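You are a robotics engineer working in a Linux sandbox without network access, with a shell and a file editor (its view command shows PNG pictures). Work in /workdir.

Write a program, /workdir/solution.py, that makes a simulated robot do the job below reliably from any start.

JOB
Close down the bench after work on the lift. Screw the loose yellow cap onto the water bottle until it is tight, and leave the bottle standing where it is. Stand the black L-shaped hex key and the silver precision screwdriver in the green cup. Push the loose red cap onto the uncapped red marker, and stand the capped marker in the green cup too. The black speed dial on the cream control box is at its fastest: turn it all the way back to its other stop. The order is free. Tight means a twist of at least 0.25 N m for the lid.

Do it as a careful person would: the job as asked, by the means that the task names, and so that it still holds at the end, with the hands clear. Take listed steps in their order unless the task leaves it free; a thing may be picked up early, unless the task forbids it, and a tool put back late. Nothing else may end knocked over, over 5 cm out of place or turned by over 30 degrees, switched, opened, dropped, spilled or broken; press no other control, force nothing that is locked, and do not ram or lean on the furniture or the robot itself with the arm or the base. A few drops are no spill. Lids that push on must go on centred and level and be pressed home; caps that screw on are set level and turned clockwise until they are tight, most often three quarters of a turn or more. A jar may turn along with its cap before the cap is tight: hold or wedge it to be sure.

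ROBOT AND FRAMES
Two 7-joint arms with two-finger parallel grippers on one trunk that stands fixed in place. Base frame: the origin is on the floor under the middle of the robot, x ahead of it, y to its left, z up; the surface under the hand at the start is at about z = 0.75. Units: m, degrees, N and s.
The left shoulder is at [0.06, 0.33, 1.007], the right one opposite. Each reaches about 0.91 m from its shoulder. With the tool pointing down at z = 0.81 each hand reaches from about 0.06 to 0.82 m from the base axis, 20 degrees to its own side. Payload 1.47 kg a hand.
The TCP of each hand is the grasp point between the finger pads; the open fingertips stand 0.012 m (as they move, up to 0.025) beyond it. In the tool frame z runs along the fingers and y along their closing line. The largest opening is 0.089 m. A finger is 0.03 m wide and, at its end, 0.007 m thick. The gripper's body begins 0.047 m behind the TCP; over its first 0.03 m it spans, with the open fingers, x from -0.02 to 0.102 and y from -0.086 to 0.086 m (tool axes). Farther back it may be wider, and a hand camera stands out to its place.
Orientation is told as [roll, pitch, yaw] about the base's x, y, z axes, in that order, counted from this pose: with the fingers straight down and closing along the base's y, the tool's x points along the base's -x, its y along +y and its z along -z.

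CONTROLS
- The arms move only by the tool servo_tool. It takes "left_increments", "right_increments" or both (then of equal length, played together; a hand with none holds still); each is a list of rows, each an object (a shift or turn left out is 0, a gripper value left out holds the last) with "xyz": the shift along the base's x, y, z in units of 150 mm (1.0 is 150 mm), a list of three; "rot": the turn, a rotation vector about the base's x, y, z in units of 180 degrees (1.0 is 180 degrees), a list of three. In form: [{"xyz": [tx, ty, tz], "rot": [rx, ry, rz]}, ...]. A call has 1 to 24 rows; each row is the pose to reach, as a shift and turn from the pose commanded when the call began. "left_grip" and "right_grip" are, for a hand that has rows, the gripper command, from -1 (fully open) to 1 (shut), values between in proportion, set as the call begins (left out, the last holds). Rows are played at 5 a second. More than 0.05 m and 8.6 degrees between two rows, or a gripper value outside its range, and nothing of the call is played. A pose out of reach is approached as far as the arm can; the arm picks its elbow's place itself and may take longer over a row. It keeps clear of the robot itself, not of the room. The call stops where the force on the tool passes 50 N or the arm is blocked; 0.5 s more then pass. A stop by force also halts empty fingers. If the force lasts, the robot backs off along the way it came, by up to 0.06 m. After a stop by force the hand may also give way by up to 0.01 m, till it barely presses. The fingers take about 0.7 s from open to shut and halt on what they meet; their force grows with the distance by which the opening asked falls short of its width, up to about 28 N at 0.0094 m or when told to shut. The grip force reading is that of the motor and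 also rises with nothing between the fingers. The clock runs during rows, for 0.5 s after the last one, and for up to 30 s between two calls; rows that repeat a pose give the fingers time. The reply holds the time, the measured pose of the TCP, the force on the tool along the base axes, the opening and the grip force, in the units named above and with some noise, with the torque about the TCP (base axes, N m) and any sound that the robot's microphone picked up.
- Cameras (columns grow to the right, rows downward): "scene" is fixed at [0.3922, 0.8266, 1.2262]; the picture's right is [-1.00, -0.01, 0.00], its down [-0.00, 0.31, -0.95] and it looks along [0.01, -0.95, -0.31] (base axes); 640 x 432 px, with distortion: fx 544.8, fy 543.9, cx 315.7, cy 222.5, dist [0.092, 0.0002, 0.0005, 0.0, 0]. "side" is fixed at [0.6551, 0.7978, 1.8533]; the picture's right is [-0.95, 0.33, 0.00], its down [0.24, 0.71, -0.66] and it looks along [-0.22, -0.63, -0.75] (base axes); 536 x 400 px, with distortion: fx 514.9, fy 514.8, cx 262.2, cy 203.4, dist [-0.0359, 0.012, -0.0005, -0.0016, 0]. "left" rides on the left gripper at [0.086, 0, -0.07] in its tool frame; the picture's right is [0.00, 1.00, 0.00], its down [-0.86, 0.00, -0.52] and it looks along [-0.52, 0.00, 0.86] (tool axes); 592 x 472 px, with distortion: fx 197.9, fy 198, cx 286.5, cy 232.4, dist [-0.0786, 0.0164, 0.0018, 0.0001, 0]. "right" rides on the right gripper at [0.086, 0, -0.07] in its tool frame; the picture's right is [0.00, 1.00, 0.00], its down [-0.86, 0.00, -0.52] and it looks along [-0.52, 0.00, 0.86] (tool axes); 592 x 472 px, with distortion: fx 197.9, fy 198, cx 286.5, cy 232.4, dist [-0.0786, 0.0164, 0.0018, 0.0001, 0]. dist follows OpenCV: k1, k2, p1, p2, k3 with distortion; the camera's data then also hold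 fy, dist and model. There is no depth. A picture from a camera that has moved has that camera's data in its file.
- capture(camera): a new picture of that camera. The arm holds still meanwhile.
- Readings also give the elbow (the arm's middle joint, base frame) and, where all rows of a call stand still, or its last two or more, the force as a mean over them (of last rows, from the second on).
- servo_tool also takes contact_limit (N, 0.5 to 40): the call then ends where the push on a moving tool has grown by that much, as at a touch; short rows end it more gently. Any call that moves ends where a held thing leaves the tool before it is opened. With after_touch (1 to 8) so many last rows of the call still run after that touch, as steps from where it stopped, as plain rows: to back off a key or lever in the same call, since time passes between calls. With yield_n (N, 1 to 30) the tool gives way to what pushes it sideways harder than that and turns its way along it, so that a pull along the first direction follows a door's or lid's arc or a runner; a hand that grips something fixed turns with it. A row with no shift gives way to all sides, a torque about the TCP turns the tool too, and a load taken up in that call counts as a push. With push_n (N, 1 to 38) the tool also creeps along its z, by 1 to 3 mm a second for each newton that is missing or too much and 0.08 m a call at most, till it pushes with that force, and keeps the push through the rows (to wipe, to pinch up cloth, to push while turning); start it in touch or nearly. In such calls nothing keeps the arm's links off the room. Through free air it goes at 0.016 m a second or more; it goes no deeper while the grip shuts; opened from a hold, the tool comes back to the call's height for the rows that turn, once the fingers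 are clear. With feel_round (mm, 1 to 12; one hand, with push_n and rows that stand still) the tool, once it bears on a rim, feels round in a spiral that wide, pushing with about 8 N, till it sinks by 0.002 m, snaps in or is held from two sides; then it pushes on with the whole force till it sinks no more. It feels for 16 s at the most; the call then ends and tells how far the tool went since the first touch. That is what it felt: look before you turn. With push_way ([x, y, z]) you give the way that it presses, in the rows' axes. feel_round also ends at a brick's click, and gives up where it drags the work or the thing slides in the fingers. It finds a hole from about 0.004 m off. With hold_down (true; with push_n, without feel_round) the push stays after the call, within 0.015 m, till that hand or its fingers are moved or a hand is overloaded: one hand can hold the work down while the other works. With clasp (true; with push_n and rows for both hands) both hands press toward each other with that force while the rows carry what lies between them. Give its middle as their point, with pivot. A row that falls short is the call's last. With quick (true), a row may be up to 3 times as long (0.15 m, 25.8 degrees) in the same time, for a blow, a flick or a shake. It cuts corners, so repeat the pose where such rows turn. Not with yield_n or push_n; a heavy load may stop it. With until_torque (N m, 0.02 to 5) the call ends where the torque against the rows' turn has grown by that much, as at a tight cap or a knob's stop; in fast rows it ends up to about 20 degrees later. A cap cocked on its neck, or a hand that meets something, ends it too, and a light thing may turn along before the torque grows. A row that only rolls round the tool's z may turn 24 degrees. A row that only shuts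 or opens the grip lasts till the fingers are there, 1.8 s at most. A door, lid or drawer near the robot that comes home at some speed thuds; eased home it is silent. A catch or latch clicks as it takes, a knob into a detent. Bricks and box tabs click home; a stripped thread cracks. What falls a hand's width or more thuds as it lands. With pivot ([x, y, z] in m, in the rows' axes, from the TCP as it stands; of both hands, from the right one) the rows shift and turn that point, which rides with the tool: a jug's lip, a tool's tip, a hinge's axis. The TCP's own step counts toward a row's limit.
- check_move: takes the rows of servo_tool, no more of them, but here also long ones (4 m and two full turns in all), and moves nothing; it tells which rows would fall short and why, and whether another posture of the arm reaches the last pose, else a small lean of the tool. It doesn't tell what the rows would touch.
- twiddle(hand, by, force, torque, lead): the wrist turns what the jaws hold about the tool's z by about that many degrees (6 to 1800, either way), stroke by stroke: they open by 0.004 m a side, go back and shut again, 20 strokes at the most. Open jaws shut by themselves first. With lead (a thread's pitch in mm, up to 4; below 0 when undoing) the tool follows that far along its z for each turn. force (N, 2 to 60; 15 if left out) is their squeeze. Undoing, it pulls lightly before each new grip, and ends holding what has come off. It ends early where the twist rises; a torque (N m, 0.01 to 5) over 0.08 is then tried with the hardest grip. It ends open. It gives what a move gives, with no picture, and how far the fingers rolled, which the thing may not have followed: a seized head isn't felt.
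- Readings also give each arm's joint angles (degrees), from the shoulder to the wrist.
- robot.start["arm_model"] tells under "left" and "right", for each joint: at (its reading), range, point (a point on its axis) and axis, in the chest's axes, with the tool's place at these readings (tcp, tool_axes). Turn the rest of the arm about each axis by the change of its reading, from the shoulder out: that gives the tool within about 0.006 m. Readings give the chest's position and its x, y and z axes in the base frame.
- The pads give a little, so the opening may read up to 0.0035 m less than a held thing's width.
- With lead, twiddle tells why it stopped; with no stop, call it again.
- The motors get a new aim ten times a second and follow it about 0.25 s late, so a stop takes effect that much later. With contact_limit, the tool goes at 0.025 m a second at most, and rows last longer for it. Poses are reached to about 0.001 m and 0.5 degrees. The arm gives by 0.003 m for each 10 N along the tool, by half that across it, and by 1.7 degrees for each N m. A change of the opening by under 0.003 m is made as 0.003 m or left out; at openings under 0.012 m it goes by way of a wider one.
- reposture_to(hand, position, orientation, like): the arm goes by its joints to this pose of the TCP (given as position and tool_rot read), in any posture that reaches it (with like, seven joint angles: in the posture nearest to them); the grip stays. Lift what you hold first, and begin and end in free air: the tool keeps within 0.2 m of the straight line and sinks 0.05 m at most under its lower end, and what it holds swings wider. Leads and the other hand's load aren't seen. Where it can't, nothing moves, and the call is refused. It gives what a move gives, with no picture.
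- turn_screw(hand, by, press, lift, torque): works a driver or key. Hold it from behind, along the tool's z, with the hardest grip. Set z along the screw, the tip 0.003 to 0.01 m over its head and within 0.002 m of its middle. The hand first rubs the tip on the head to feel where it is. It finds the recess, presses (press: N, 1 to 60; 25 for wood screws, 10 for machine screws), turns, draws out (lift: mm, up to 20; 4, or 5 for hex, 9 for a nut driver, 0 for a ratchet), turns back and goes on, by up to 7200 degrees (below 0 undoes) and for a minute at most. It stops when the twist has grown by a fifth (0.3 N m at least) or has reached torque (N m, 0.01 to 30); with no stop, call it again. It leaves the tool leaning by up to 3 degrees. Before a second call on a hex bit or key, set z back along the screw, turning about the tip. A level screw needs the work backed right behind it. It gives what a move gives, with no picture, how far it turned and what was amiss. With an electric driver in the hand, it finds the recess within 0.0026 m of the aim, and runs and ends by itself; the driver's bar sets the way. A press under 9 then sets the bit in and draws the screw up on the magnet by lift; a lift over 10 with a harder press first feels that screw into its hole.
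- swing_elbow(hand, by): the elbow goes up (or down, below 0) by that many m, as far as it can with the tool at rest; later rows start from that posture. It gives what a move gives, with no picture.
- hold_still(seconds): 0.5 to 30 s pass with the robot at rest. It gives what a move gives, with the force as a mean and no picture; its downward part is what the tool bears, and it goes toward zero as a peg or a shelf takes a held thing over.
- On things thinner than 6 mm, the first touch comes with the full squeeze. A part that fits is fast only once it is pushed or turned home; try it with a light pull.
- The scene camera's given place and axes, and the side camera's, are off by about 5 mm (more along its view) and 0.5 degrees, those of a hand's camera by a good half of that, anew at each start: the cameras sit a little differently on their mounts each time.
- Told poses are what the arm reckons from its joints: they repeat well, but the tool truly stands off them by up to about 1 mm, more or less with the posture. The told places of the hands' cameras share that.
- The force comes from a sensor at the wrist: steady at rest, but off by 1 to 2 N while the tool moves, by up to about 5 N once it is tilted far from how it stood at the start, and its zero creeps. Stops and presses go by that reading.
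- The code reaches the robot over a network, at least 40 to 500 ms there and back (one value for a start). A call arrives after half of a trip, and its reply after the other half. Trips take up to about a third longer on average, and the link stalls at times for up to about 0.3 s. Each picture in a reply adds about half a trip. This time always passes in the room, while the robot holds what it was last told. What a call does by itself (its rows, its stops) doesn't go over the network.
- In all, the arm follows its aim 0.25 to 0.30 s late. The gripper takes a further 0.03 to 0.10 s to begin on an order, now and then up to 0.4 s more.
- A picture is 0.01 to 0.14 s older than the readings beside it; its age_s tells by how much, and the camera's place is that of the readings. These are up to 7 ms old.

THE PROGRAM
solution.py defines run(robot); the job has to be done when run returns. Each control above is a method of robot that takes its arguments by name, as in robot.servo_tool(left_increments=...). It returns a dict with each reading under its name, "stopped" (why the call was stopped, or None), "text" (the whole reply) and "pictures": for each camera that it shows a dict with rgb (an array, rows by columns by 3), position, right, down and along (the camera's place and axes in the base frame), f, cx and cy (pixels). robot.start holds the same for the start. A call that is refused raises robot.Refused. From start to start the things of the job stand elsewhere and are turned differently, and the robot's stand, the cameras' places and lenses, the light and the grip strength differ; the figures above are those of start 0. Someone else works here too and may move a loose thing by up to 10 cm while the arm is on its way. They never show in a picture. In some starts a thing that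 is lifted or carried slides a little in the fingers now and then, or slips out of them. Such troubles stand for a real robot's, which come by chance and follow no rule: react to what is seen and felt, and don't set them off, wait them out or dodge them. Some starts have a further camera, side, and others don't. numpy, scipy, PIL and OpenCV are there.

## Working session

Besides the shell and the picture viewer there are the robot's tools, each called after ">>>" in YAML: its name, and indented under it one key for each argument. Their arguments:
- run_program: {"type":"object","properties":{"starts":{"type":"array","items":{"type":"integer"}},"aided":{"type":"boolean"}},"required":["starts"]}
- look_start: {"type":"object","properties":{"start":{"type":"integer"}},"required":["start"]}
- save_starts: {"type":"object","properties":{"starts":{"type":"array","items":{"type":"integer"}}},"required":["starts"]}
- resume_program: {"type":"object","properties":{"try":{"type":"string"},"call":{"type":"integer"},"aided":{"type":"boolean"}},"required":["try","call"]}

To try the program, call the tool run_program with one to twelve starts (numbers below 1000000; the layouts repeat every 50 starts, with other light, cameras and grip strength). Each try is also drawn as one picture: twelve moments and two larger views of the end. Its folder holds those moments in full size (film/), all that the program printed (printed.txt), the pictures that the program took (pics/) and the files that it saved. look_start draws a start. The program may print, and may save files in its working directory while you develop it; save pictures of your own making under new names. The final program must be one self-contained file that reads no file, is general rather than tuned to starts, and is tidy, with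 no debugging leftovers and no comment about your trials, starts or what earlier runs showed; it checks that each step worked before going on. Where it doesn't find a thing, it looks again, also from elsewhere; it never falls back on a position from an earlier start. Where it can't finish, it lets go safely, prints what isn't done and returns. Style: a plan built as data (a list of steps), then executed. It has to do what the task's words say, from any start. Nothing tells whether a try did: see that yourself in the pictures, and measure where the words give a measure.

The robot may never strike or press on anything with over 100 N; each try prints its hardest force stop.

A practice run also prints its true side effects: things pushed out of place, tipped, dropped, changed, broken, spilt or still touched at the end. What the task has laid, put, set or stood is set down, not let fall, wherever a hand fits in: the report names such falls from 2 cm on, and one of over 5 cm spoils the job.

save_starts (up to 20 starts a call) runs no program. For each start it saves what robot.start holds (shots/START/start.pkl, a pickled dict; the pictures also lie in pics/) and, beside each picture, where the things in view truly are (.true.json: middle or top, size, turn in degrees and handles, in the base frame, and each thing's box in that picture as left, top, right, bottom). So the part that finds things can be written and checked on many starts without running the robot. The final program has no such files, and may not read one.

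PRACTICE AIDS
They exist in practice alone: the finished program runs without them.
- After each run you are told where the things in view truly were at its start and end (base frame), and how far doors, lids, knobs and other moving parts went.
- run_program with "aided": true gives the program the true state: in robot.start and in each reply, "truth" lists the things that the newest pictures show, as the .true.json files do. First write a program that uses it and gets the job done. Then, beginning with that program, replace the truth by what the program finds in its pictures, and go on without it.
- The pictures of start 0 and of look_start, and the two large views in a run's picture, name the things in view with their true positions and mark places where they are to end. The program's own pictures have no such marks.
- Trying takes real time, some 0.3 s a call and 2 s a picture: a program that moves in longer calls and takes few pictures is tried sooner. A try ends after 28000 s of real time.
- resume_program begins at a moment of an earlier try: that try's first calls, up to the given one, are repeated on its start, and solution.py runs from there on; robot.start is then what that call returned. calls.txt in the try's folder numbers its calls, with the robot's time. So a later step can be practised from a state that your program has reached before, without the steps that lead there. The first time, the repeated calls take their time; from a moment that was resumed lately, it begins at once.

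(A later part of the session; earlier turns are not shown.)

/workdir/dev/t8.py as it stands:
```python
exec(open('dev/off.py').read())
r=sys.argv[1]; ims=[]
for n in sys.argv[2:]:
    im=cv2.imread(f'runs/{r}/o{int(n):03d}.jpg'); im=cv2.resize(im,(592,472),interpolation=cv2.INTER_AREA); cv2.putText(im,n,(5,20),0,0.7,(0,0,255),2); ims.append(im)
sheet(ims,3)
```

```bash
cd /workdir; cat src/f_handling.py
```

```text
# ---------------------------------------------------------------- picking up and setting down

@dataclass
class Hold:
    """How a lying thing may be taken: the least, best and most of each measure."""
    along: tuple            # the place on its axis
    lean: tuple             # the fingers' lean toward its free end, degrees
    free_end: float         # 1 or -1: the way along its axis to the end that sticks out of the hand
    roll: float = 12.0


HOLDS = {
    "key": [Hold((0.077, 0.084, 0.087), (36.0, 47.0, 56.0), -1.0, roll=0.0),
            Hold((0.011, 0.012, 0.015), (36.0, 45.0, 52.0), 1.0, roll=0.0)],
    "screwdriver": [Hold((0.095, 0.109, 0.115), (15.0, 38.0, 50.0), -1.0)],
    "marker": [Hold((0.012, 0.036, 0.052), (-15.0, 10.0, 45.0), 1.0)],
    "capped marker": [Hold((0.008, 0.015, 0.024), (20.0, 42.0, 55.0), 1.0),
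                      Hold((0.111, 0.12, 0.127), (20.0, 42.0, 55.0), -1.0)],
    "cap": [Hold((0.03, 0.037, 0.042), (15.0, 35.0, 55.0), -1.0)],
    "lid": [Hold((0.013, 0.014, 0.015), (50.0, 55.0, 58.0), -1.0, roll=0.0)],
}
UPRIGHT_HOLDS = {"lid": (0.0055, 50.0), "cap": (0.023, 25.0)}       # the fingertips' height, the most lean
PLAY = 0.016                                                        # by which the fingers open wider than a thing
WELL_INSIDE = 0.13                                                  # from the bench's edge, where a load is carried
HOLLOW = 0.2                                                        # the least hollowness of an open end
DRIVER_FRONT, DRIVER_BUTT = 0.095, 0.0172                           # beyond this place its handle is thinner than this


def centred(grip):
    """The grip after the pads have brought the thing's axis into the plane between them."""
    axis, point = grip[:3, 2], at(grip, (0, 0, max(0.0, -grip[:3, 3] @ grip[:3, 2])))
    hinge = unit(np.cross(axis, axis * (1, 0, 1)) + 1e-12)
    return shifted(turned(grip, point, hinge, np.degrees(abs(np.arcsin(axis[1])))), -point[1] * Y)


def awkwardness(T):
    """How far a tool pose is from pointing down with its fingers side by side."""
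    return T[2, 2] + 2 * abs(T[2, 1])


class Handler(Bench):
    """Takes things from the bench and sets them down on it."""

    def __init__(self, robot):
        super().__init__(robot)
        self.given_up = []

    def grasps(self, name, T, anyhow=False, count=500):
        """Tool poses that take the resting thing, and how well each agrees with its hold."""
        random = self.random
        if not SHAPES[name].has_heading(T):
            height, most = UPRIGHT_HOLDS[name]
            lean = random.uniform(-25, 52 if anyhow else most, count) * (random.random(count) < 0.6)
            if T[2, 2] < 0 and not anyhow:
                lean, height = random.uniform(50, 58, count), height - 0.003
            poses = straddle(T[:3, 3], random.uniform(-180, 180, count), lean, 0.0, WIDTHS[name], TABLE + height)
            return poses, -0.05 * abs(lean)
        holds, length = HOLDS[name], np.ptp(SHAPES[name].outline[:, 2])
        if anyhow:
            along = (min(0.012, 0.4 * length), 0.5 * length, min(max(length - 0.008, 0.6 * length), 0.11))
            lean = (0.0, 38.0 * (name == "key"), 8.0 if name == "lid" else 52.0)
            holds = [Hold(along, lean, end, holds[0].roll) for end in (1.0, -1.0)]
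        poses, merits = [], []
        for rank, hold in enumerate(holds):
            along, lean = random.triangular(*hold.along, count), random.uniform(hold.lean[0], hold.lean[2], count)
            roll = hold.roll * random.uniform(-1, 1, count) * (random.random(count) < 0.5)
            poses.append(straddle(T[:3, 3] + along[:, None] * T[:3, 2], bearing(hold.free_end * T[:3, 2]), lean, roll,
                                  WIDTHS[name] + PLAY, TABLE + (0.0018 if name == "key" else 0.003)))
            merits.append(-25 * abs(along - hold.along[1]) - 0.02 * abs(lean - hold.lean[1]) - 0.06 * abs(roll)
                          - 0.5 * rank)
        return np.concatenate(poses), np.concatenate(merits)

    def choose_grasps(self, name, hands, suits=None, anyhow=False, failed=()):
        """Hands and grasps, the best first; suits tells how well a hand and grip serve what comes next."""
        T, choices = self.locate(name), []
        poses, merits = self.grasps(name, T, anyhow)
        for hand in hands:
            space = self.space(hand, [name, OTHER[hand]], WIDTHS[name] + PLAY)
            total = merits + space.merits(poses)
            usable = np.isfinite(total)
            descents = shifted(poses[usable], HOVER * np.arange(0.5, 2.1, 0.5)[:, None, None] * Z)
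            total[usable] += 100 * np.clip(space.hand_gaps(descents).min(0), -0.02, 0.014)
            best = best_first(total, 40)
            for k in best[np.isfinite(space.merits(shifted(poses[best], HOVER * Z)))][::3]:
                later = suits(hand, np.linalg.inv(poses[k]) @ T) if suits else 0.0
                choices.append((total[k] + later - failed.count(hand), hand, poses[k]))
        return [choice[1:] for choice in sorted(choices, key=lambda choice: -choice[0]) if np.isfinite(choice[0])]

    def ease(self, name, hand):
        """How readily the hand gets at the thing: 1 if it has a choice of grasps, less if few or if it gave up."""
        if self.carrier(name):
            return 10.0 if self.carrier(name) == hand else -10.0
        return min(len(self.choose_grasps(name, [hand])), 5) / 5 - self.given_up.count((name, hand))

    def hover_over(self, name, choices):
        """Takes a hand over the thing for one of the grasps; gives the hand and its grip, or None."""
        for hand in dict.fromkeys(hand for hand, _ in choices):
            self.make_way(OTHER[hand], self.things[name][:3, 3])
            grasps = np.array([grasp for h, grasp in choices if h == hand][:5])
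            k = self.go(hand, shifted(grasps, HOVER * Z), WIDTHS[name] + PLAY, lambda k: grasps[k][None])
            if k is not None:
                return hand, np.linalg.inv(grasps[k]) @ self.things[name]
        return None

    def close_in(self, hand, name, grip):
        """Lowers the open fingers round the thing, looking on the way; False if it is no longer there."""
        for height in (0.024, 0.0):
            last, views = self.things[name], [self.look(hand)]
            self.notice_changes(views, name)
            T = self.refit(name, views)
            if T is None or apart(name, last, T) > 0.015:
                return False
            grasp = T @ np.linalg.inv(grip)
            if self.space(hand, [name]).hand_gaps(grasp) < 0.001:
                return False
            self.line(hand, shifted(grasp, (self.rig.pose(hand) - grasp)[2, 3] * Z))
            self.line(hand, shifted(grasp, height * Z), step=0.005 if height else 0.003, contact_limit=4.0)
            if self.rig.pose(hand)[2, 3] > grasp[2, 3] + height + 0.003:
                return False
        return True

    def grip(self, hand, name):
        """Shuts the fingers on the thing between them; opens them again and gives False if it does not feel right."""
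        if name == "key":
            self.fingers(hand, 0.013)
            self.press(hand, -Z, 3.0, rows=8)
        self.fingers(hand, 0.0)
        grip, opening = centred(np.linalg.inv(self.rig.pose(hand)) @ self.things[name]), self.rig.opening(hand)
        wrong_end = name == "screwdriver" and np.linalg.inv(grip)[2, 3] > DRIVER_FRONT and opening > DRIVER_BUTT
        if wrong_end:
            self.things[name] = end_for_end(SHAPES[name], self.things[name])
        if wrong_end or abs(opening - WIDTHS[name]) > min(0.004, 0.4 * WIDTHS[name]):
            self.fingers(hand, WIDTHS[name] + PLAY)
            return False
        self.held[hand] = name, grip
        del self.things[name]
        return True

    def lift_inward(self, hand):
        """Lifts a load from near the bench's edge toward its middle; False if it is well inside, or has no way."""
        outline = apply(self.carried(hand), SHAPES[self.held[hand][0]].outline[::6])
        if inset(self.top, outline).min() > WELL_INSIDE - 0.02:
            return False
        start, space = self.rig.pose(hand), self.space(hand)
        shifts = self.random.uniform((-0.14, -0.14, HOVER), (0.14, 0.14, HOVER), (400, 3))
        low, goals = shifted(start, 0.02 * Z), shifted(start, shifts)
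        from_edge = np.minimum(inset(self.top, outline + shifts[:, None]).min(-1), WELL_INSIDE)
        merits = space.merits(goals, 0.02) + 60 * from_edge - 20 * np.linalg.norm(shifts[:, :2], axis=1)
        for goal in goals[best_first(np.where(from_edge > inset(self.top, outline).min(), merits, -np.inf), 90)[::3]]:
            path = np.array([low, low, *between(low, goal, 0.02), goal])
            if space.is_free(path, 0.01) and self.can_follow(hand, space, path):
                self.play(hand, path)
                return True
        return False

    def find_mouth(self, name, hands):
        """Looks at the ends of a fallen lid or cap and gives its pose the open end at the origin; False if unsure."""
        shape, hollows, views = SHAPES[name], {}, []
        length, lies = shape.outline[:, 2].max(), shape.has_heading(self.locate(name))
        for height, way in ((0.0, -1.0), (length, 1.0)):
            end, outward = at(self.locate(name), height * Z), way * self.things[name][:3, 2]
            wanted = -unit(outward + 0.6 * Z)
            for hand in sorted(hands, key=lambda hand: -SIDE[hand] * end[1]) if outward[2] > -0.9 else []:
                self.make_way(OTHER[hand], end)
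                view = self.watch(hand, end, (-20, 55), (0.06, 0.14), lambda sights: 12 * sights @ wanted)
                if view:
                    views.append(view)
                    if self.refit(name, views) is not None and unit(view.camera[:3, 3] - end) @ outward > 0.4:
                        hollows[way] = hollowness(view, self.things[name], height, WIDTHS[name] / 2)
                    break
        if not hollows or lies != shape.has_heading(self.locate(name)):
            return False
        if hollows.get(1.0, HOLLOW) > hollows.get(-1.0, HOLLOW):
            self.things[name] = end_for_end(shape, self.things[name])
        return True

    def take(self, name, hands, suits=None, anyhow=False, lift=HOVER):
        """Picks a thing up, first setting it right way up or in a better place if need be; gives the hand."""
        free, hands = ([hand for hand in some if hand not in self.held] for some in (HANDS, hands))
        failed, moves = [], 0
        for _ in range(10):
            upset = (name in UPRIGHT_HOLDS and not anyhow
                     and (name in self.fallen or SHAPES[name].has_heading(self.locate(name))))
            if upset and not self.find_mouth(name, free):
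                continue
            upward = self.locate(name)[2, 2]
            righting = upset and upward < (0.5 if name == "lid" else -0.5)
            choices = self.choose_grasps(name, *((free, None) if righting else (hands, suits)), anyhow, failed)
            reached = self.hover_over(name, choices)
            if reached is None and (anyhow or moves == 3):
                break
            if reached is None:
                moves += 1
                self.move_aside(name, free)
                continue
            hand, grip = reached
            taken = self.close_in(hand, name, grip) and self.grip(hand, name)
            if not (taken and lift == HOVER and self.lift_inward(hand)):
                self.shift(hand, (lift if taken else HOVER) * Z, step=0.02)
            if not taken:
                failed.append(hand)
            elif righting:
                self.set_down(hand, SHAPES[name].rests[int(upward < -0.5)])
            else:
                return hand
        self.given_up += [(name, hand) for hand in hands]
        self.look_elsewhere(name)
        raise Trouble(f"found no way to pick up the {name}")

    def move_aside(self, name, hands):
        """Brings a thing to a better place. Upright fingers hold the thin key badly, so it is slid if it can be."""
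        hand = self.take(name, hands, anyhow=True, lift=0.0015 if name == "key" else HOVER)
        if name != "key" or not self.slide(hand):
            self.set_down(hand)

    def good_places(self, hand, rests, costs=0.0):
        """The resting poses for the load that are roomy and from where it is easy to take again, the best first."""
        name, grip = self.held[hand]
        shape, opening = SHAPES[name], WIDTHS[name] + PLAY
        space = self.space(hand, [OTHER[hand]], opening)
        outlines = apply(rests, shape.outline[::6])
        room, from_edge = space.tree.query(outlines + 0.02 * Z)[0].min(-1), inset(self.top, outlines).min(-1)
        merits = (space.merits(rests @ np.linalg.inv(grip)) + 40 * np.minimum(room, 0.11)
                  + 50 * np.minimum(from_edge, 0.1) - costs)
        best = best_first(np.where(from_edge > 0.02, merits, -np.inf), 150)
        grasps, liking = self.grasps(name, rests[0], count=40)
        again = rests[best] @ np.linalg.inv(rests[0]) @ grasps[liking.argmax()]
        merits[best] += np.max([self.space(h, [name, OTHER[h]], opening, loaded=False).merits(again) for h in HANDS]
                               + [np.full(len(best), -3.0)], 0)
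        return rests[best[best_first(merits[best], 30)]]

    def leave_at(self, hand, rest):
        """Lowers the load until it rests, lets go and looks where it is."""
        name, grip = self.held[hand]
        self.line(hand, shifted(rest @ np.linalg.inv(grip), -0.004 * Z), step=0.003, contact_limit=3.0)
        self.things[name] = rest
        self.release(hand, PLAY)
        self.shift(hand, HOVER * Z, step=0.02)
        self.refit(name, [self.look(hand)])

    def slide(self, hand):
        """Takes the load just over the bench to a better place nearby; False if there is no clear way to one."""
        name, grip = self.held[hand]
        start, T, space = self.rig.pose(hand), self.carried(hand), self.space(hand)
        *shift, spin = self.random.uniform((-0.13, -0.13, 0.0, -100), (0.13, 0.13, 0.0, 100), (600, 4)).T
        rests = shifted(turned(T, start[:3, 3], Z, spin), np.transpose(shift) - 0.0015 * Z)
        for rest in self.good_places(hand, rests, 6 * np.linalg.norm(shift, axis=0) + 0.005 * abs(spin)):
            path = between(start, shifted(rest @ np.linalg.inv(grip), 0.0015 * Z), 0.012, 5.0)
            if space.is_free(path, min(0.006, space.hand_gaps(start) - 0.001)) and self.can_follow(hand, space, path):
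                self.play(hand, path)
                self.leave_at(hand, shifted(self.carried(hand), -0.0015 * Z))
                return True
        return False

    def set_down(self, hand, rest=None):
        """Lays the load on a free place in front of the robot; one end first if the hand can't get low enough."""
        name, grip = self.held[hand]
        shape, count = SHAPES[name], 600
        spins = turn(Z, np.arange(0, 360, 5.0) if shape.round else [0.0])
        rests = [T for rest in (shape.rests if rest is None else [rest]) for T in rest @ spins]
        rest = min(rests, key=lambda rest: awkwardness(rest @ np.linalg.inv(grip)))
        moves = (pose(self.random.uniform((0.42, -0.35, 0.0), (0.62, 0.35, 0.0), (count, 3)))
                 @ turn(Z, self.random.uniform(-180, 180, count)))
        rest = shifted(rest, -at(rest, shape.middle) * (1, 1, 0))
        hinge = unit(np.cross(Z, (rest @ np.linalg.inv(grip))[:3, 2]) + 1e-9)
        for tilt in (0.0, 8.0, 16.0, 25.0):
            T = turned(rest, at(rest, shape.middle), hinge, tilt)
            rests = self.good_places(hand, moves @ shifted(T, (TABLE - apply(T, shape.outline)[:, 2].min()) * Z))[:6]
            if len(rests):
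                break
        goals = rests @ np.linalg.inv(grip)
        if len(goals):
            self.make_way(OTHER[hand], goals[0, :3, 3])
        k = self.go(hand, shifted(goals, 0.04 * Z), onward=lambda k: goals[k][None])
        if k is None:
            raise Trouble(f"found no place to set down the {name}")
        self.notice_changes([self.look(hand)])
        self.leave_at(hand, rests[k])
        if tilt:
            self.things.pop(name, None)
```

```bash
cd /workdir; W=170 dev/L 048_start169 "stand_in_cup screwdriver" 60; python dev/t8.py 048_start169 162 165 179 182 196 199
```

```text
147  339 stand_in_cup screwdriver
147  339  take screwdriver
149  358  close_in left screwdriver
150  358  refit screwdriver at [426,-281,758] err [-3.3,0.3,-0.5] dyaw -0.3
153  363  refit screwdriver at [426,-281,758] err [-3.1,0.4,-0.5] dyaw -0.3
156  369  . l 1 rows {left_grip: 1.0} -> [415,-269.9,781.5] op 16.0 F [0,-0.5,-0.1] M [0.07,-0.01,0.01] 
158  373  lifted inward [526,-291,851]
158  373  aim_over_cup left
162  382  NO ROUTE right 0
162  382  load screwdriver match 0.54 at [619,227,955] err [-0.8,3.9,2.4] tilt 11/82 grip [89.8,-0.7,54.1] [-0.96,0.01,-0.28]
162  382  refit cup at [623,222,800] err [7.6,28.4,0] tilt 0/0
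165  387  NO ROUTE right 0
165  387  load screwdriver match 0.56 at [629,259,957] err [0,3.3,2.9] tilt 9/81 grip [88.4,-1.3,57.9] [-0.94,0.02,-0.33]
165  387  refit cup None (true [0.615,0.194,0.8])
165  387  survey
179  416  NO ROUTE right 0
179  416  load screwdriver match 0.49 at [615,223,958] err [0.1,4.1,2.7] tilt 7/83 grip [87.8,-1.5,59.5] [-0.93,0.03,-0.36]
179  416  refit cup at [616,226,800] err [0.7,31.6,0] tilt 0/0
182  420  NO ROUTE right 0
182  420  load screwdriver match 0.55 at [628,252,958] err [0.1,1.5,3.9] tilt 7/82 grip [88.1,-0.9,58] [-0.94,0.02,-0.35]
182  420  refit cup None (true [0.615,0.194,0.8])
182  420  TROUBLE could not take aim at the cup
182  420 recover
182  420 stand_in_cup screwdriver
182  420  aim_over_cup left
182  420  survey
196  446  NO ROUTE right 0
196  446  load screwdriver match 0.52 at [625,223,959] err [-1,1.2,4.7] tilt 7/83 grip [88,-1,54.4] [-0.95,0.02,-0.32]
196  446  refit cup at [629,225,800] err [14,30.5,0] tilt 0/0
199  450  NO ROUTE right 0
199  450  load screwdriver match 0.61 at [640,258,957] err [-0.3,0.6,3.8] tilt 9/81 grip [87.8,-0.5,56.4] [-0.94,0.02,-0.35]
199  450  refit cup None (true [0.615,0.194,0.8])
199  450  survey
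217  486  load screwdriver match 0.57 at [633,219,959] err [0.7,1.8,6.4] tilt 9/82 grip [86.4,-1.1,54.1] [-0.95,0.02,-0.32]
217  486  refit cup at [615,196,800] err [-0.1,2.3,0] tilt 0/0
221  497  . l 14 rows {cl: 2.0} -> [614.5,197,858.9] op 16.0 F [0.9,-0.1,1.2] M [-0.03,0.07,0.09] ST9 the force  []
224  501  check_in_cup screwdriver left
231  519  refit cup at [615,193,800] err [-0.3,-0.8,0] tilt 0/0
231  519  in cup screwdriver sure 0.76 at [610,210,840] err [0.5,0.1,2.6] tilt 3/90
231  519  in cup key sure 0.52 at [611,181,801] err [-0.2,-0.4,-0.7] tilt 5/87
231  519 cap_marker
231  519  take marker
235  538  close_in right marker
236  538  refit marker at [501,50,759] err [2.1,-0.4,0] dyaw -0.8
239  543  refit marker at [501,49,759] err [2.1,-0.7,0] dyaw -0.8
242  549  . r 1 rows {right_grip: 1.0} -> [484.9,49.8,779.9] op 17.7 F [0,0.2,0] M [-0.04,0,0.01] 
244  552  lifted inward [528,50,849]
244  552  take cap
248  562  close_in left cap
249  562  refit cap at [420,209,773] err [0.1,-2,0] tilt 0/0
252  567  refit cap at [420,209,773] err [0.3,-2.2,0] tilt 0/0
255  573  . l 1 rows {left_grip: 1.0} -> [420.1,208.7,798.4] op 17.7 F [0.1,0.2,-0.1] M [-0.02,0.02,0] 
257  576  lifted inward [494,216,868]
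265  594  load marker match 0.71 at [495,242,854] err [2.1,-0.4,1.6] tilt 55/53 grip [-45.2,-1,10.4] [0.98,0,0.21]
265  594  load cap match 0.93 at [537,322,921] err [2.4,-3.2,-0.2] tilt 52/53 grip [-3.2,0.2,49.1] [0.06,-0,-1]
265  594  cap in marker frame [-4.6,2,148.8] [0.072,0.023,0.997]
268  598  cap in marker frame [0.3,-0.6,125.2] [-0.006,-0.003,1]
269  601  push_cap right left
269  601  gap 35.3
270  606  gap -1.6
```

View /workdir/dev/m.png

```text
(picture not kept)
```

```bash
cd /workdir; cat src/e_bench.py
```

```text
# ---------------------------------------------------------------- what is where, and getting about

PARKED = {hand: tool((0.3, 0.52 * SIDE[hand], 1.08), 70.0 * SIDE[hand]) for hand in HANDS}
LOOKOUTS = [((0.42, 0.3, 1.05), 80.0), ((0.55, 0.16, 1.05), 10.0), ((0.36, 0.12, 1.05), 120.0),
            ((0.56, 0.4, 1.05), 30.0), ((0.33, 0.42, 1.05), -40.0), ((0.42, 0.1, 1.05), -30.0)]
HOVER = 0.07
TALL = ("bottle", "closed bottle", "cup")
WIDTHS = {"lid": 2 * LID_RADIUS, "cap": 2 * PEN_RADIUS, "marker": 2 * PEN_RADIUS, "capped marker": 2 * PEN_RADIUS,
          "key": 2 * KEY_RADIUS, "screwdriver": 0.015}


def near(T, name, reach=0.14):
    x, y, _ = at(T, SHAPES[name].middle)
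    return x - reach, x + reach, y - reach, y + reach


def apart(name, A, B):
    """How far the thing's outline lies apart between two of its poses."""
    return np.linalg.norm(apply(A, SHAPES[name].outline) - apply(B, SHAPES[name].outline), axis=1).max()


class Bench:
    """Keeps track of the things, looks at them and moves the hands among them."""

    def __init__(self, robot):
        self.rig, self.random = Rig(robot), np.random.default_rng(0)
        self.loose = ["cup", "box", "bottle", "marker", "lid", "cap", "screwdriver", "key"]
        self.things, self.in_cup, self.held, self.fallen, self.lost = {}, {}, {}, {}, []
        self.top, self.clutter, self.earlier, self.wood = None, np.zeros((0, 3)), [], dict.fromkeys(HANDS, WOOD)
        self.first_pictures = {hand: [robot.start["pictures"][hand]] for hand in HANDS}
        self.mounts = {hand: np.linalg.inv(self.rig.pose(hand)) @ told_camera(self.first_pictures[hand][0])
                       for hand in HANDS}
        self.first_stances = [self.stance(hand, self.first_pictures[hand][0]) for hand in HANDS]

    def carrier(self, name):
        return next((hand for hand, (load, _) in self.held.items() if load == name), None)

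    def carried(self, hand):
        return self.rig.pose(hand) @ self.held[hand][1]

    def poses(self):
        """Where each thing is whose place is known."""
        in_cup = {name: self.things["cup"] @ T for name, T in self.in_cup.items() if "cup" in self.things}
        return {**self.things, **in_cup, **{name: self.carried(hand) for hand, (name, _) in self.held.items()}}

    def missing(self):
        return [name for name in self.loose if name not in self.poses() and name not in self.in_cup]

    def join(self, first, second, whole):
        """Notes that two things have become one."""
        self.loose = [name for name in self.loose if name not in (first, second)] + [whole]
        self.things.pop(second, None)
        if first in self.things:
            self.things[whole] = self.things.pop(first)

    # ---- looking

    def stance(self, hand, picture):
        """A picture with the pose of its hand, and the pieces of that hand and of the other arm."""
        own, other = ([apply(self.rig.pose(h), piece) for piece in gripper_outlines(self.rig.opening(h))]
                      for h in (hand, OTHER[hand]))
        spheres = self.rig.spheres(OTHER[hand])
        other += [skin(sphere[None] * (1, 1, 1, 1.15), 40) for sphere in spheres[spheres[:, 3] > 0.02]]
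        return hand, picture, self.rig.pose(hand), own, other

    def view(self, hand, picture, T, own, other):
        view = View(picture, T @ self.mounts[hand], self.wood[hand], other).hiding(before=own)
        view.cues()
        self.wood[hand] = view.wood
        if self.top is not None:
            view.back_with(self.top)
        return view

    def look(self, hand):
        return self.view(*self.stance(hand, self.rig.picture(hand)))

    def without_others(self, views, name=None, *beside):
        """The views without the robot and the known things, as far as they can hide or resemble the one named."""
        poses, cues, cleared = self.poses(), SHAPES[name].cues if name else (), []
        parts = [(part.cue, apply(T, part.outline)) for other, T in poses.items()
                 if other != name and other not in beside for part in SHAPES[other].parts]
        for view in views:
            far = view.depth(apply(poses[name], SHAPES[name].outline)).mean() if name in poses else np.inf
            alike, before, behind = [], [], []
            for cue, piece in parts + [("", piece) for piece in view.other_arm]:
                (alike if cue in cues else behind if view.depth(piece).min() > far else before).append(piece)
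            cleared.append(view.hiding(alike, before, behind))
        return cleared

    def refit(self, name, views, *beside):
        """Finds a thing again at or near its last place; forgets it if it is not there."""
        views, last = self.without_others(views, name, *beside), self.things.pop(name)
        T = search(name, views, self.top, self.earlier, near(last, name), last)
        if T is not None:
            self.things[name] = T
        return T

    def notice_changes(self, views, *but):
        """Follows any thing that the views show to have left its place."""
        for name, last in list(self.things.items()):
            shape = SHAPES[name]
            clear = [] if name in but else self.without_others(views, name)
            if (any(patch.shares.min() > 0.5 for patch in patches_of(shape, last, clear, 0.9))
                    and match_of(shape, last, clear, 1.6) < (0.72 if name == "cup" else 0.6 * shape.least_match)):
                T = search(name, clear, self.top, self.earlier, near(last, name), last)
                self.things[name] = last if T is None else T

    def lookout_stances(self, lookout):
        (x, y, z), camera_side = lookout
        stances = []
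        for hand in HANDS:
            goal = tool((x, y * SIDE[hand], z), camera_side * SIDE[hand])
            if hand not in self.held and self.go(hand, goal[None], FULL_OPEN) is not None:
                stances.append(self.stance(hand, self.rig.picture(hand)))
        return stances

    def first_views(self):
        """Looks over the bench, and learns from that how the cameras sit and where the bench ends."""
        stances = self.first_stances + self.lookout_stances(LOOKOUTS[0]) + self.lookout_stances(LOOKOUTS[1])
        for hand in HANDS:
            pictures = [picture for h, picture, *_ in stances if h == hand]
            self.mounts[hand] = find_mount(pictures, self.mounts[hand], self.rig.opening(hand))
        views = [self.view(*stance) for stance in stances]
        self.top = find_bench_top(self.without_others(views))
        for view in views:
            view.back_with(self.top)
        return views

    def survey(self, lookalike=()):
        """Looks from one place after another until every loose thing is found, but not in the look-alike pieces."""
        first = self.top is None
        views, lookouts = (self.first_views(), LOOKOUTS[2:]) if first else ([], LOOKOUTS)
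        for lookout in [None] * first + lookouts:
            if lookout:
                views += [self.view(*stance) for stance in self.lookout_stances(lookout)]
                self.notice_changes(views[-2:])
            for name in self.missing() if views else []:
                clear = [view.hiding(alike=lookalike) for view in self.without_others(views, name)]
                T = search(name, clear, self.top, self.earlier)
                if T is not None:
                    self.things[name] = T
                if T is not None and not self.earlier:
                    own = cKDTree(apply(T, SHAPES[name].spheres[:, :3]))
                    self.clutter = self.clutter[own.query(self.clutter)[0] > 0.025]
            if not self.missing():
                break
        self.lost = self.missing()
        if first:
            views = self.without_others(views)
            self.clutter = np.concatenate([find_clutter(views), fence_of(self.top)])
            known = [piece for name, T in self.things.items() for piece in pieces_of(name, T)]
            self.earlier = [view.hiding(alike=known) for view in views[:6]] if not self.missing() else []

    def look_elsewhere(self, name):
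        """Takes a thing that can't be got at for a look-alike, if it is then found in another place."""
        last, self.earlier = self.locate(name), []
        del self.things[name]
        self.survey(pieces_of(name, last))
        self.things.setdefault(name, last)

    def locate(self, name):
        if name not in self.things:
            self.survey()
        if name not in self.things:
            raise Trouble(f"the {name} is not to be seen")
        return self.things[name]

    def watch(self, hand, point, leans, distances, merit_of=None):
        """A view of the point from this hand, or None; merit_of tells how good each direction of sight is."""
        sides, lean, distance = self.random.uniform(*np.transpose([(-180, 180), leans, distances]), (400, 3)).T
        poses = tool(point, sides, lean) @ pose(-distance[:, None] * Z)
        eyes = at(poses, self.mounts[hand][:3, 3])
        sights = unit(point - eyes)
        merits = self.space(hand).merits(poses, 0.03) - 8 * distance + (merit_of(sights) if merit_of else 0.0)
        tall = [self.rig.spheres(OTHER[hand])] + [moved_spheres(T, SHAPES[name].spheres[::20])
                                                  for name, T in self.things.items() if name in TALL]
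        rays = np.pad(np.linspace(eyes, point, 8, axis=1)[:, :5], ((0, 0), (0, 0), (0, 1)))
        merits -= 4 * (least_gap(rays, np.concatenate(tall)) < 0.02)
        behind = point + sights * (TABLE - point[2]) / np.minimum(sights[:, 2:], -0.01)
        merits -= 3 * (inset(self.top, behind) < min(0.08, point[2] - TABLE))
        return None if self.go(hand, poses[best_first(merits, 6)], 0.06) is None else self.look(hand)

    def refit_load(self, hand, views, *beside):
        """Finds how the load really sits: it can have slid between the pads, or turned on them."""
        name, grip = self.held[hand]
        shape, plain = (SHAPES["lid in hand"], 0.65) if name == "lid" else (SHAPES[name], 0.8)
        T, views = self.rig.pose(hand), self.without_others(views, name, *beside)
        pinch = pose((0, 0, fingertip(WIDTHS[name]) - 0.008))
        x, y, z = T[:3, :3].T

        def fit(slid):
            fitted = refine(shape, T @ slid, views, (0.002 * x, 0.0008 * y, 0.002 * z),
                            (0.008 * x, 0.05 * y, 0.008 * z), (np.linalg.inv(slid) @ pinch)[:3, 3])
            return match_of(shape, fitted, views), np.linalg.inv(T) @ fitted

        def in_each_view(slid, blur=0.9):
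            return np.mean([match_of(shape, T @ slid, [view], blur) for view in views])

        match, slid = fit(grip)
        if match < plain:
            slides = [pinch @ pose((dx, 0, dz)) @ turn(Y, angle) @ np.linalg.inv(pinch) @ grip
                      for dx, dz in ((0, 0), (-0.008, 0), (0.008, 0), (0, 0.008), (0, -0.008))
                      for angle in (0, -8, 8, -17, 17, -28, 28, -40, 40)]
            slides += [grip @ pose(-back * Z) for back in (0.015, 0.022, 0.029, 0.036) if name == "marker"]
            other_match, other = fit(max(slides, key=lambda slide: in_each_view(slide, 2.0)))
            if other_match > match + 0.1 and in_each_view(other) > in_each_view(slid) + 0.05:
                match, slid = other_match, other
        if match > 0.7 * shape.least_match:
            self.held[hand] = name, slid
        return match

    # ---- moving

    def space(self, hand, leave_out=(), opening=None, loaded=True, doubt=0.012):
        """What this hand has to keep clear of, but for the things or the other hand that are left out.

        What sticks out of the cup is thickened by doubt, as its lean is known only roughly.
        """
        name, grip = self.held.get(hand, (None, None))
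        base = np.r_[self.rig.arms[OTHER[hand]].shoulder, 0.0] + [(0, 0, 0, 0.155), (0, 0, -0.17, 0.1)]
        filled = {thing: moved_spheres(T, SHAPES[thing].spheres) for thing, T in self.poses().items()
                  if thing not in leave_out and thing != name}
        for thing in set(filled) & set(self.in_cup):
            filled[thing][:, 3] += doubt * ramp(filled[thing][:, 2] - TABLE, CUP_HEIGHT, CUP_HEIGHT + 0.05)
        spheres = [*filled.values(), base] + ([] if OTHER[hand] in leave_out else [self.rig.spheres(OTHER[hand])])
        load = None
        if name and loaded:
            load = moved_spheres(grip, SHAPES[name].spheres[::1 + len(SHAPES[name].spheres) // 60])
        return Space(self.rig.arms[hand], np.concatenate([skin(np.concatenate(spheres)), self.clutter]),
                     self.rig.opening(hand) if opening is None else opening, load)

    def check_loads(self):
        for hand, (name, _) in list(self.held.items()):
            if self.rig.opening(hand) < 0.45 * WIDTHS[name]:
                self.fallen[name] = at(self.carried(hand), SHAPES[name].middle)
                del self.held[hand]
                self.rig.call("hold_still", seconds=3.0)        # it has to lie still before it is looked for
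                raise Trouble(f"the {name} slipped from the fingers")

    def play(self, hand, path, opening=None, **options):
        """Moves a hand, and makes sure afterwards that neither hand has lost its load."""
        stopped = self.rig.play(hand, path, opening, **options)
        self.check_loads()
        return stopped

    def line(self, hand, goal, opening=None, step=0.04, **options):
        path = between(self.rig.pose(hand), goal, step)
        return self.play(hand, np.concatenate([path, path[-1:]]), opening, **options)

    def shift(self, hand, by, **options):
        return self.line(hand, shifted(self.rig.pose(hand), by), **options)

    def fingers(self, hand, opening):
        self.play(hand, self.rig.pose(hand)[None], opening)

    def release(self, hand, by=0.012):
        self.held.pop(hand, None)
        self.fingers(hand, self.rig.opening(hand) + by)

    def press(self, hand, way, force, rows=1, **options):
        self.play(hand, np.array([self.rig.pose(hand)] * rows), push_n=force, push_way=list(way), **options)

    def travel(self, hand, space, goal, onward, opening, most_drift):
        """Goes to the goal by rows, or with no most_drift by way of a swing aloft; False if there is no way."""
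        start, posture = self.rig.pose(hand), self.rig.joints(hand)
        if most_drift:
            path = space.route(start, posture, goal, onward, most_drift)
            if path is None or not self.rig.gets_through(hand, np.concatenate([path, onward])):
                return False
            stopped = self.play(hand, path, opening)
        else:
            legs = space.detour(start, posture, goal, onward)
            if legs is None or not self.rig.gets_through(hand, legs[0]):
                return False
            stopped = self.play(hand, legs[0], opening)
            swung = not stopped and self.rig.reposture(hand, legs[2][0], legs[1])
            self.check_loads()
            if not stopped and not (swung and self.rig.gets_through(hand, np.concatenate([legs[2], onward]))):
                return False
            stopped = stopped or self.play(hand, legs[2])
        shift, spin = difference(self.rig.pose(hand), goal)
        if stopped or np.linalg.norm(shift) > 0.008 or np.linalg.norm(spin) > 0.07:
            raise Trouble(f"the {hand} hand did not get through: {stopped or 'it fell short'}")
        return True

    def can_follow(self, hand, space, path):
        return space.passage(self.rig.joints(hand), path) is not None and self.rig.gets_through(hand, path)

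    def get_clear(self, hand):
        """Moves a hand that is hemmed in to a freer place nearby; False if it is free as it is, or finds no way."""
        space, start = self.space(hand), self.rig.pose(hand)
        aloft = space.way_aloft(start, self.rig.joints(hand))
        if aloft and self.rig.gets_through(hand, aloft[0]):
            return False
        sizes = self.random.random((800, 1))
        shifts = self.random.uniform((-0.2, -0.2, 0.02), (0.2, 0.2, 0.2), (800, 3)) * sizes
        spins = Rotation.from_rotvec(self.random.normal(0.0, 0.4, (800, 3)) * sizes).as_matrix()
        goals = pose(start[:3, 3] + shifts, spins @ start[:3, :3])
        merits = space.merits(goals) + 10 * shifts[:, 2] - 5 * shifts @ unit(start[:3, 3] - space.arm.shoulder)
        for goal in goals[best_first(merits, 300)]:
            path = between(start, goal, 0.02)
            if (space.is_free(np.array([start, goal]), min(0.004, space.hand_gaps(start) - 0.002))
                    and self.can_follow(hand, space, path)):
                return not self.play(hand, path, contact_limit=6.0)
        return False

    def go(self, hand, goals, opening=None, onward=lambda k: np.zeros((0, 4, 4))):
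        """Takes the hand to the first of the goals to which there is a way; gives its number, or None."""
        manners = [(np.pi,), (None,)] if hand in self.held else [(1.0, None), (np.pi,)]
        for _ in range(4 if len(goals) else 0):
            space = self.space(hand, opening=opening)
            for drifts, k in itertools.product(manners, range(len(goals))):
                if any(self.travel(hand, space, goals[k], onward(k), opening, drift) for drift in drifts):
                    return k
            if not self.get_clear(hand):
                break
        return None

    def park(self, hand):
        if np.linalg.norm(difference(self.rig.pose(hand), PARKED[hand])[0]) > 0.1:
            self.go(hand, shifted(PARKED[hand], np.array([0 * Z, 0.08 * Z, 0.08 * X])))

    def make_way(self, hand, point):
        """Leaves room for the other hand to work at the point. A load stays low, and well over the bench."""
        if hand not in self.held:
            return self.park(hand)
        space, now = self.space(hand), self.rig.pose(hand)
        x, y, spin = self.random.uniform((0.36, -0.1, -180), (0.68, 0.52, 180), (700, 3)).T
        poses = pose(np.stack([x, y * SIDE[hand], 0 * x], -1)) @ turn(Z, spin) @ pose(rotation=now[:3, :3])
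        poses = np.concatenate([now[None], shifted(poses, (TABLE + HOVER - space.lowest(poses))[:, None] * Z)])
        lane = np.pad(np.linspace(self.rig.arms[OTHER[hand]].shoulder, point, 8), ((0, 0), (0, 1)))
        arm = np.concatenate([moved_spheres(poses, space.all), space.arm.link_spheres(space.arm.solve(poses)[0])], 1)
        room = least_gap(arm * (1, 1, 0, 1), lane * (1, 1, 0, 1))
        shift, spin = difference(now, poses)
        merits = (space.merits(poses, 0.03) + 40 * np.minimum(room, 0.2) - 3 * np.linalg.norm(shift, axis=1)
                  - 0.4 * np.linalg.norm(spin, axis=1) - 3 * (inset(self.top, poses[:, :3, 3]) < 0.1))
        if room[0] < 0.18 and merits.argmax() > 0:
            self.go(hand, poses[best_first(merits, 4)])
```

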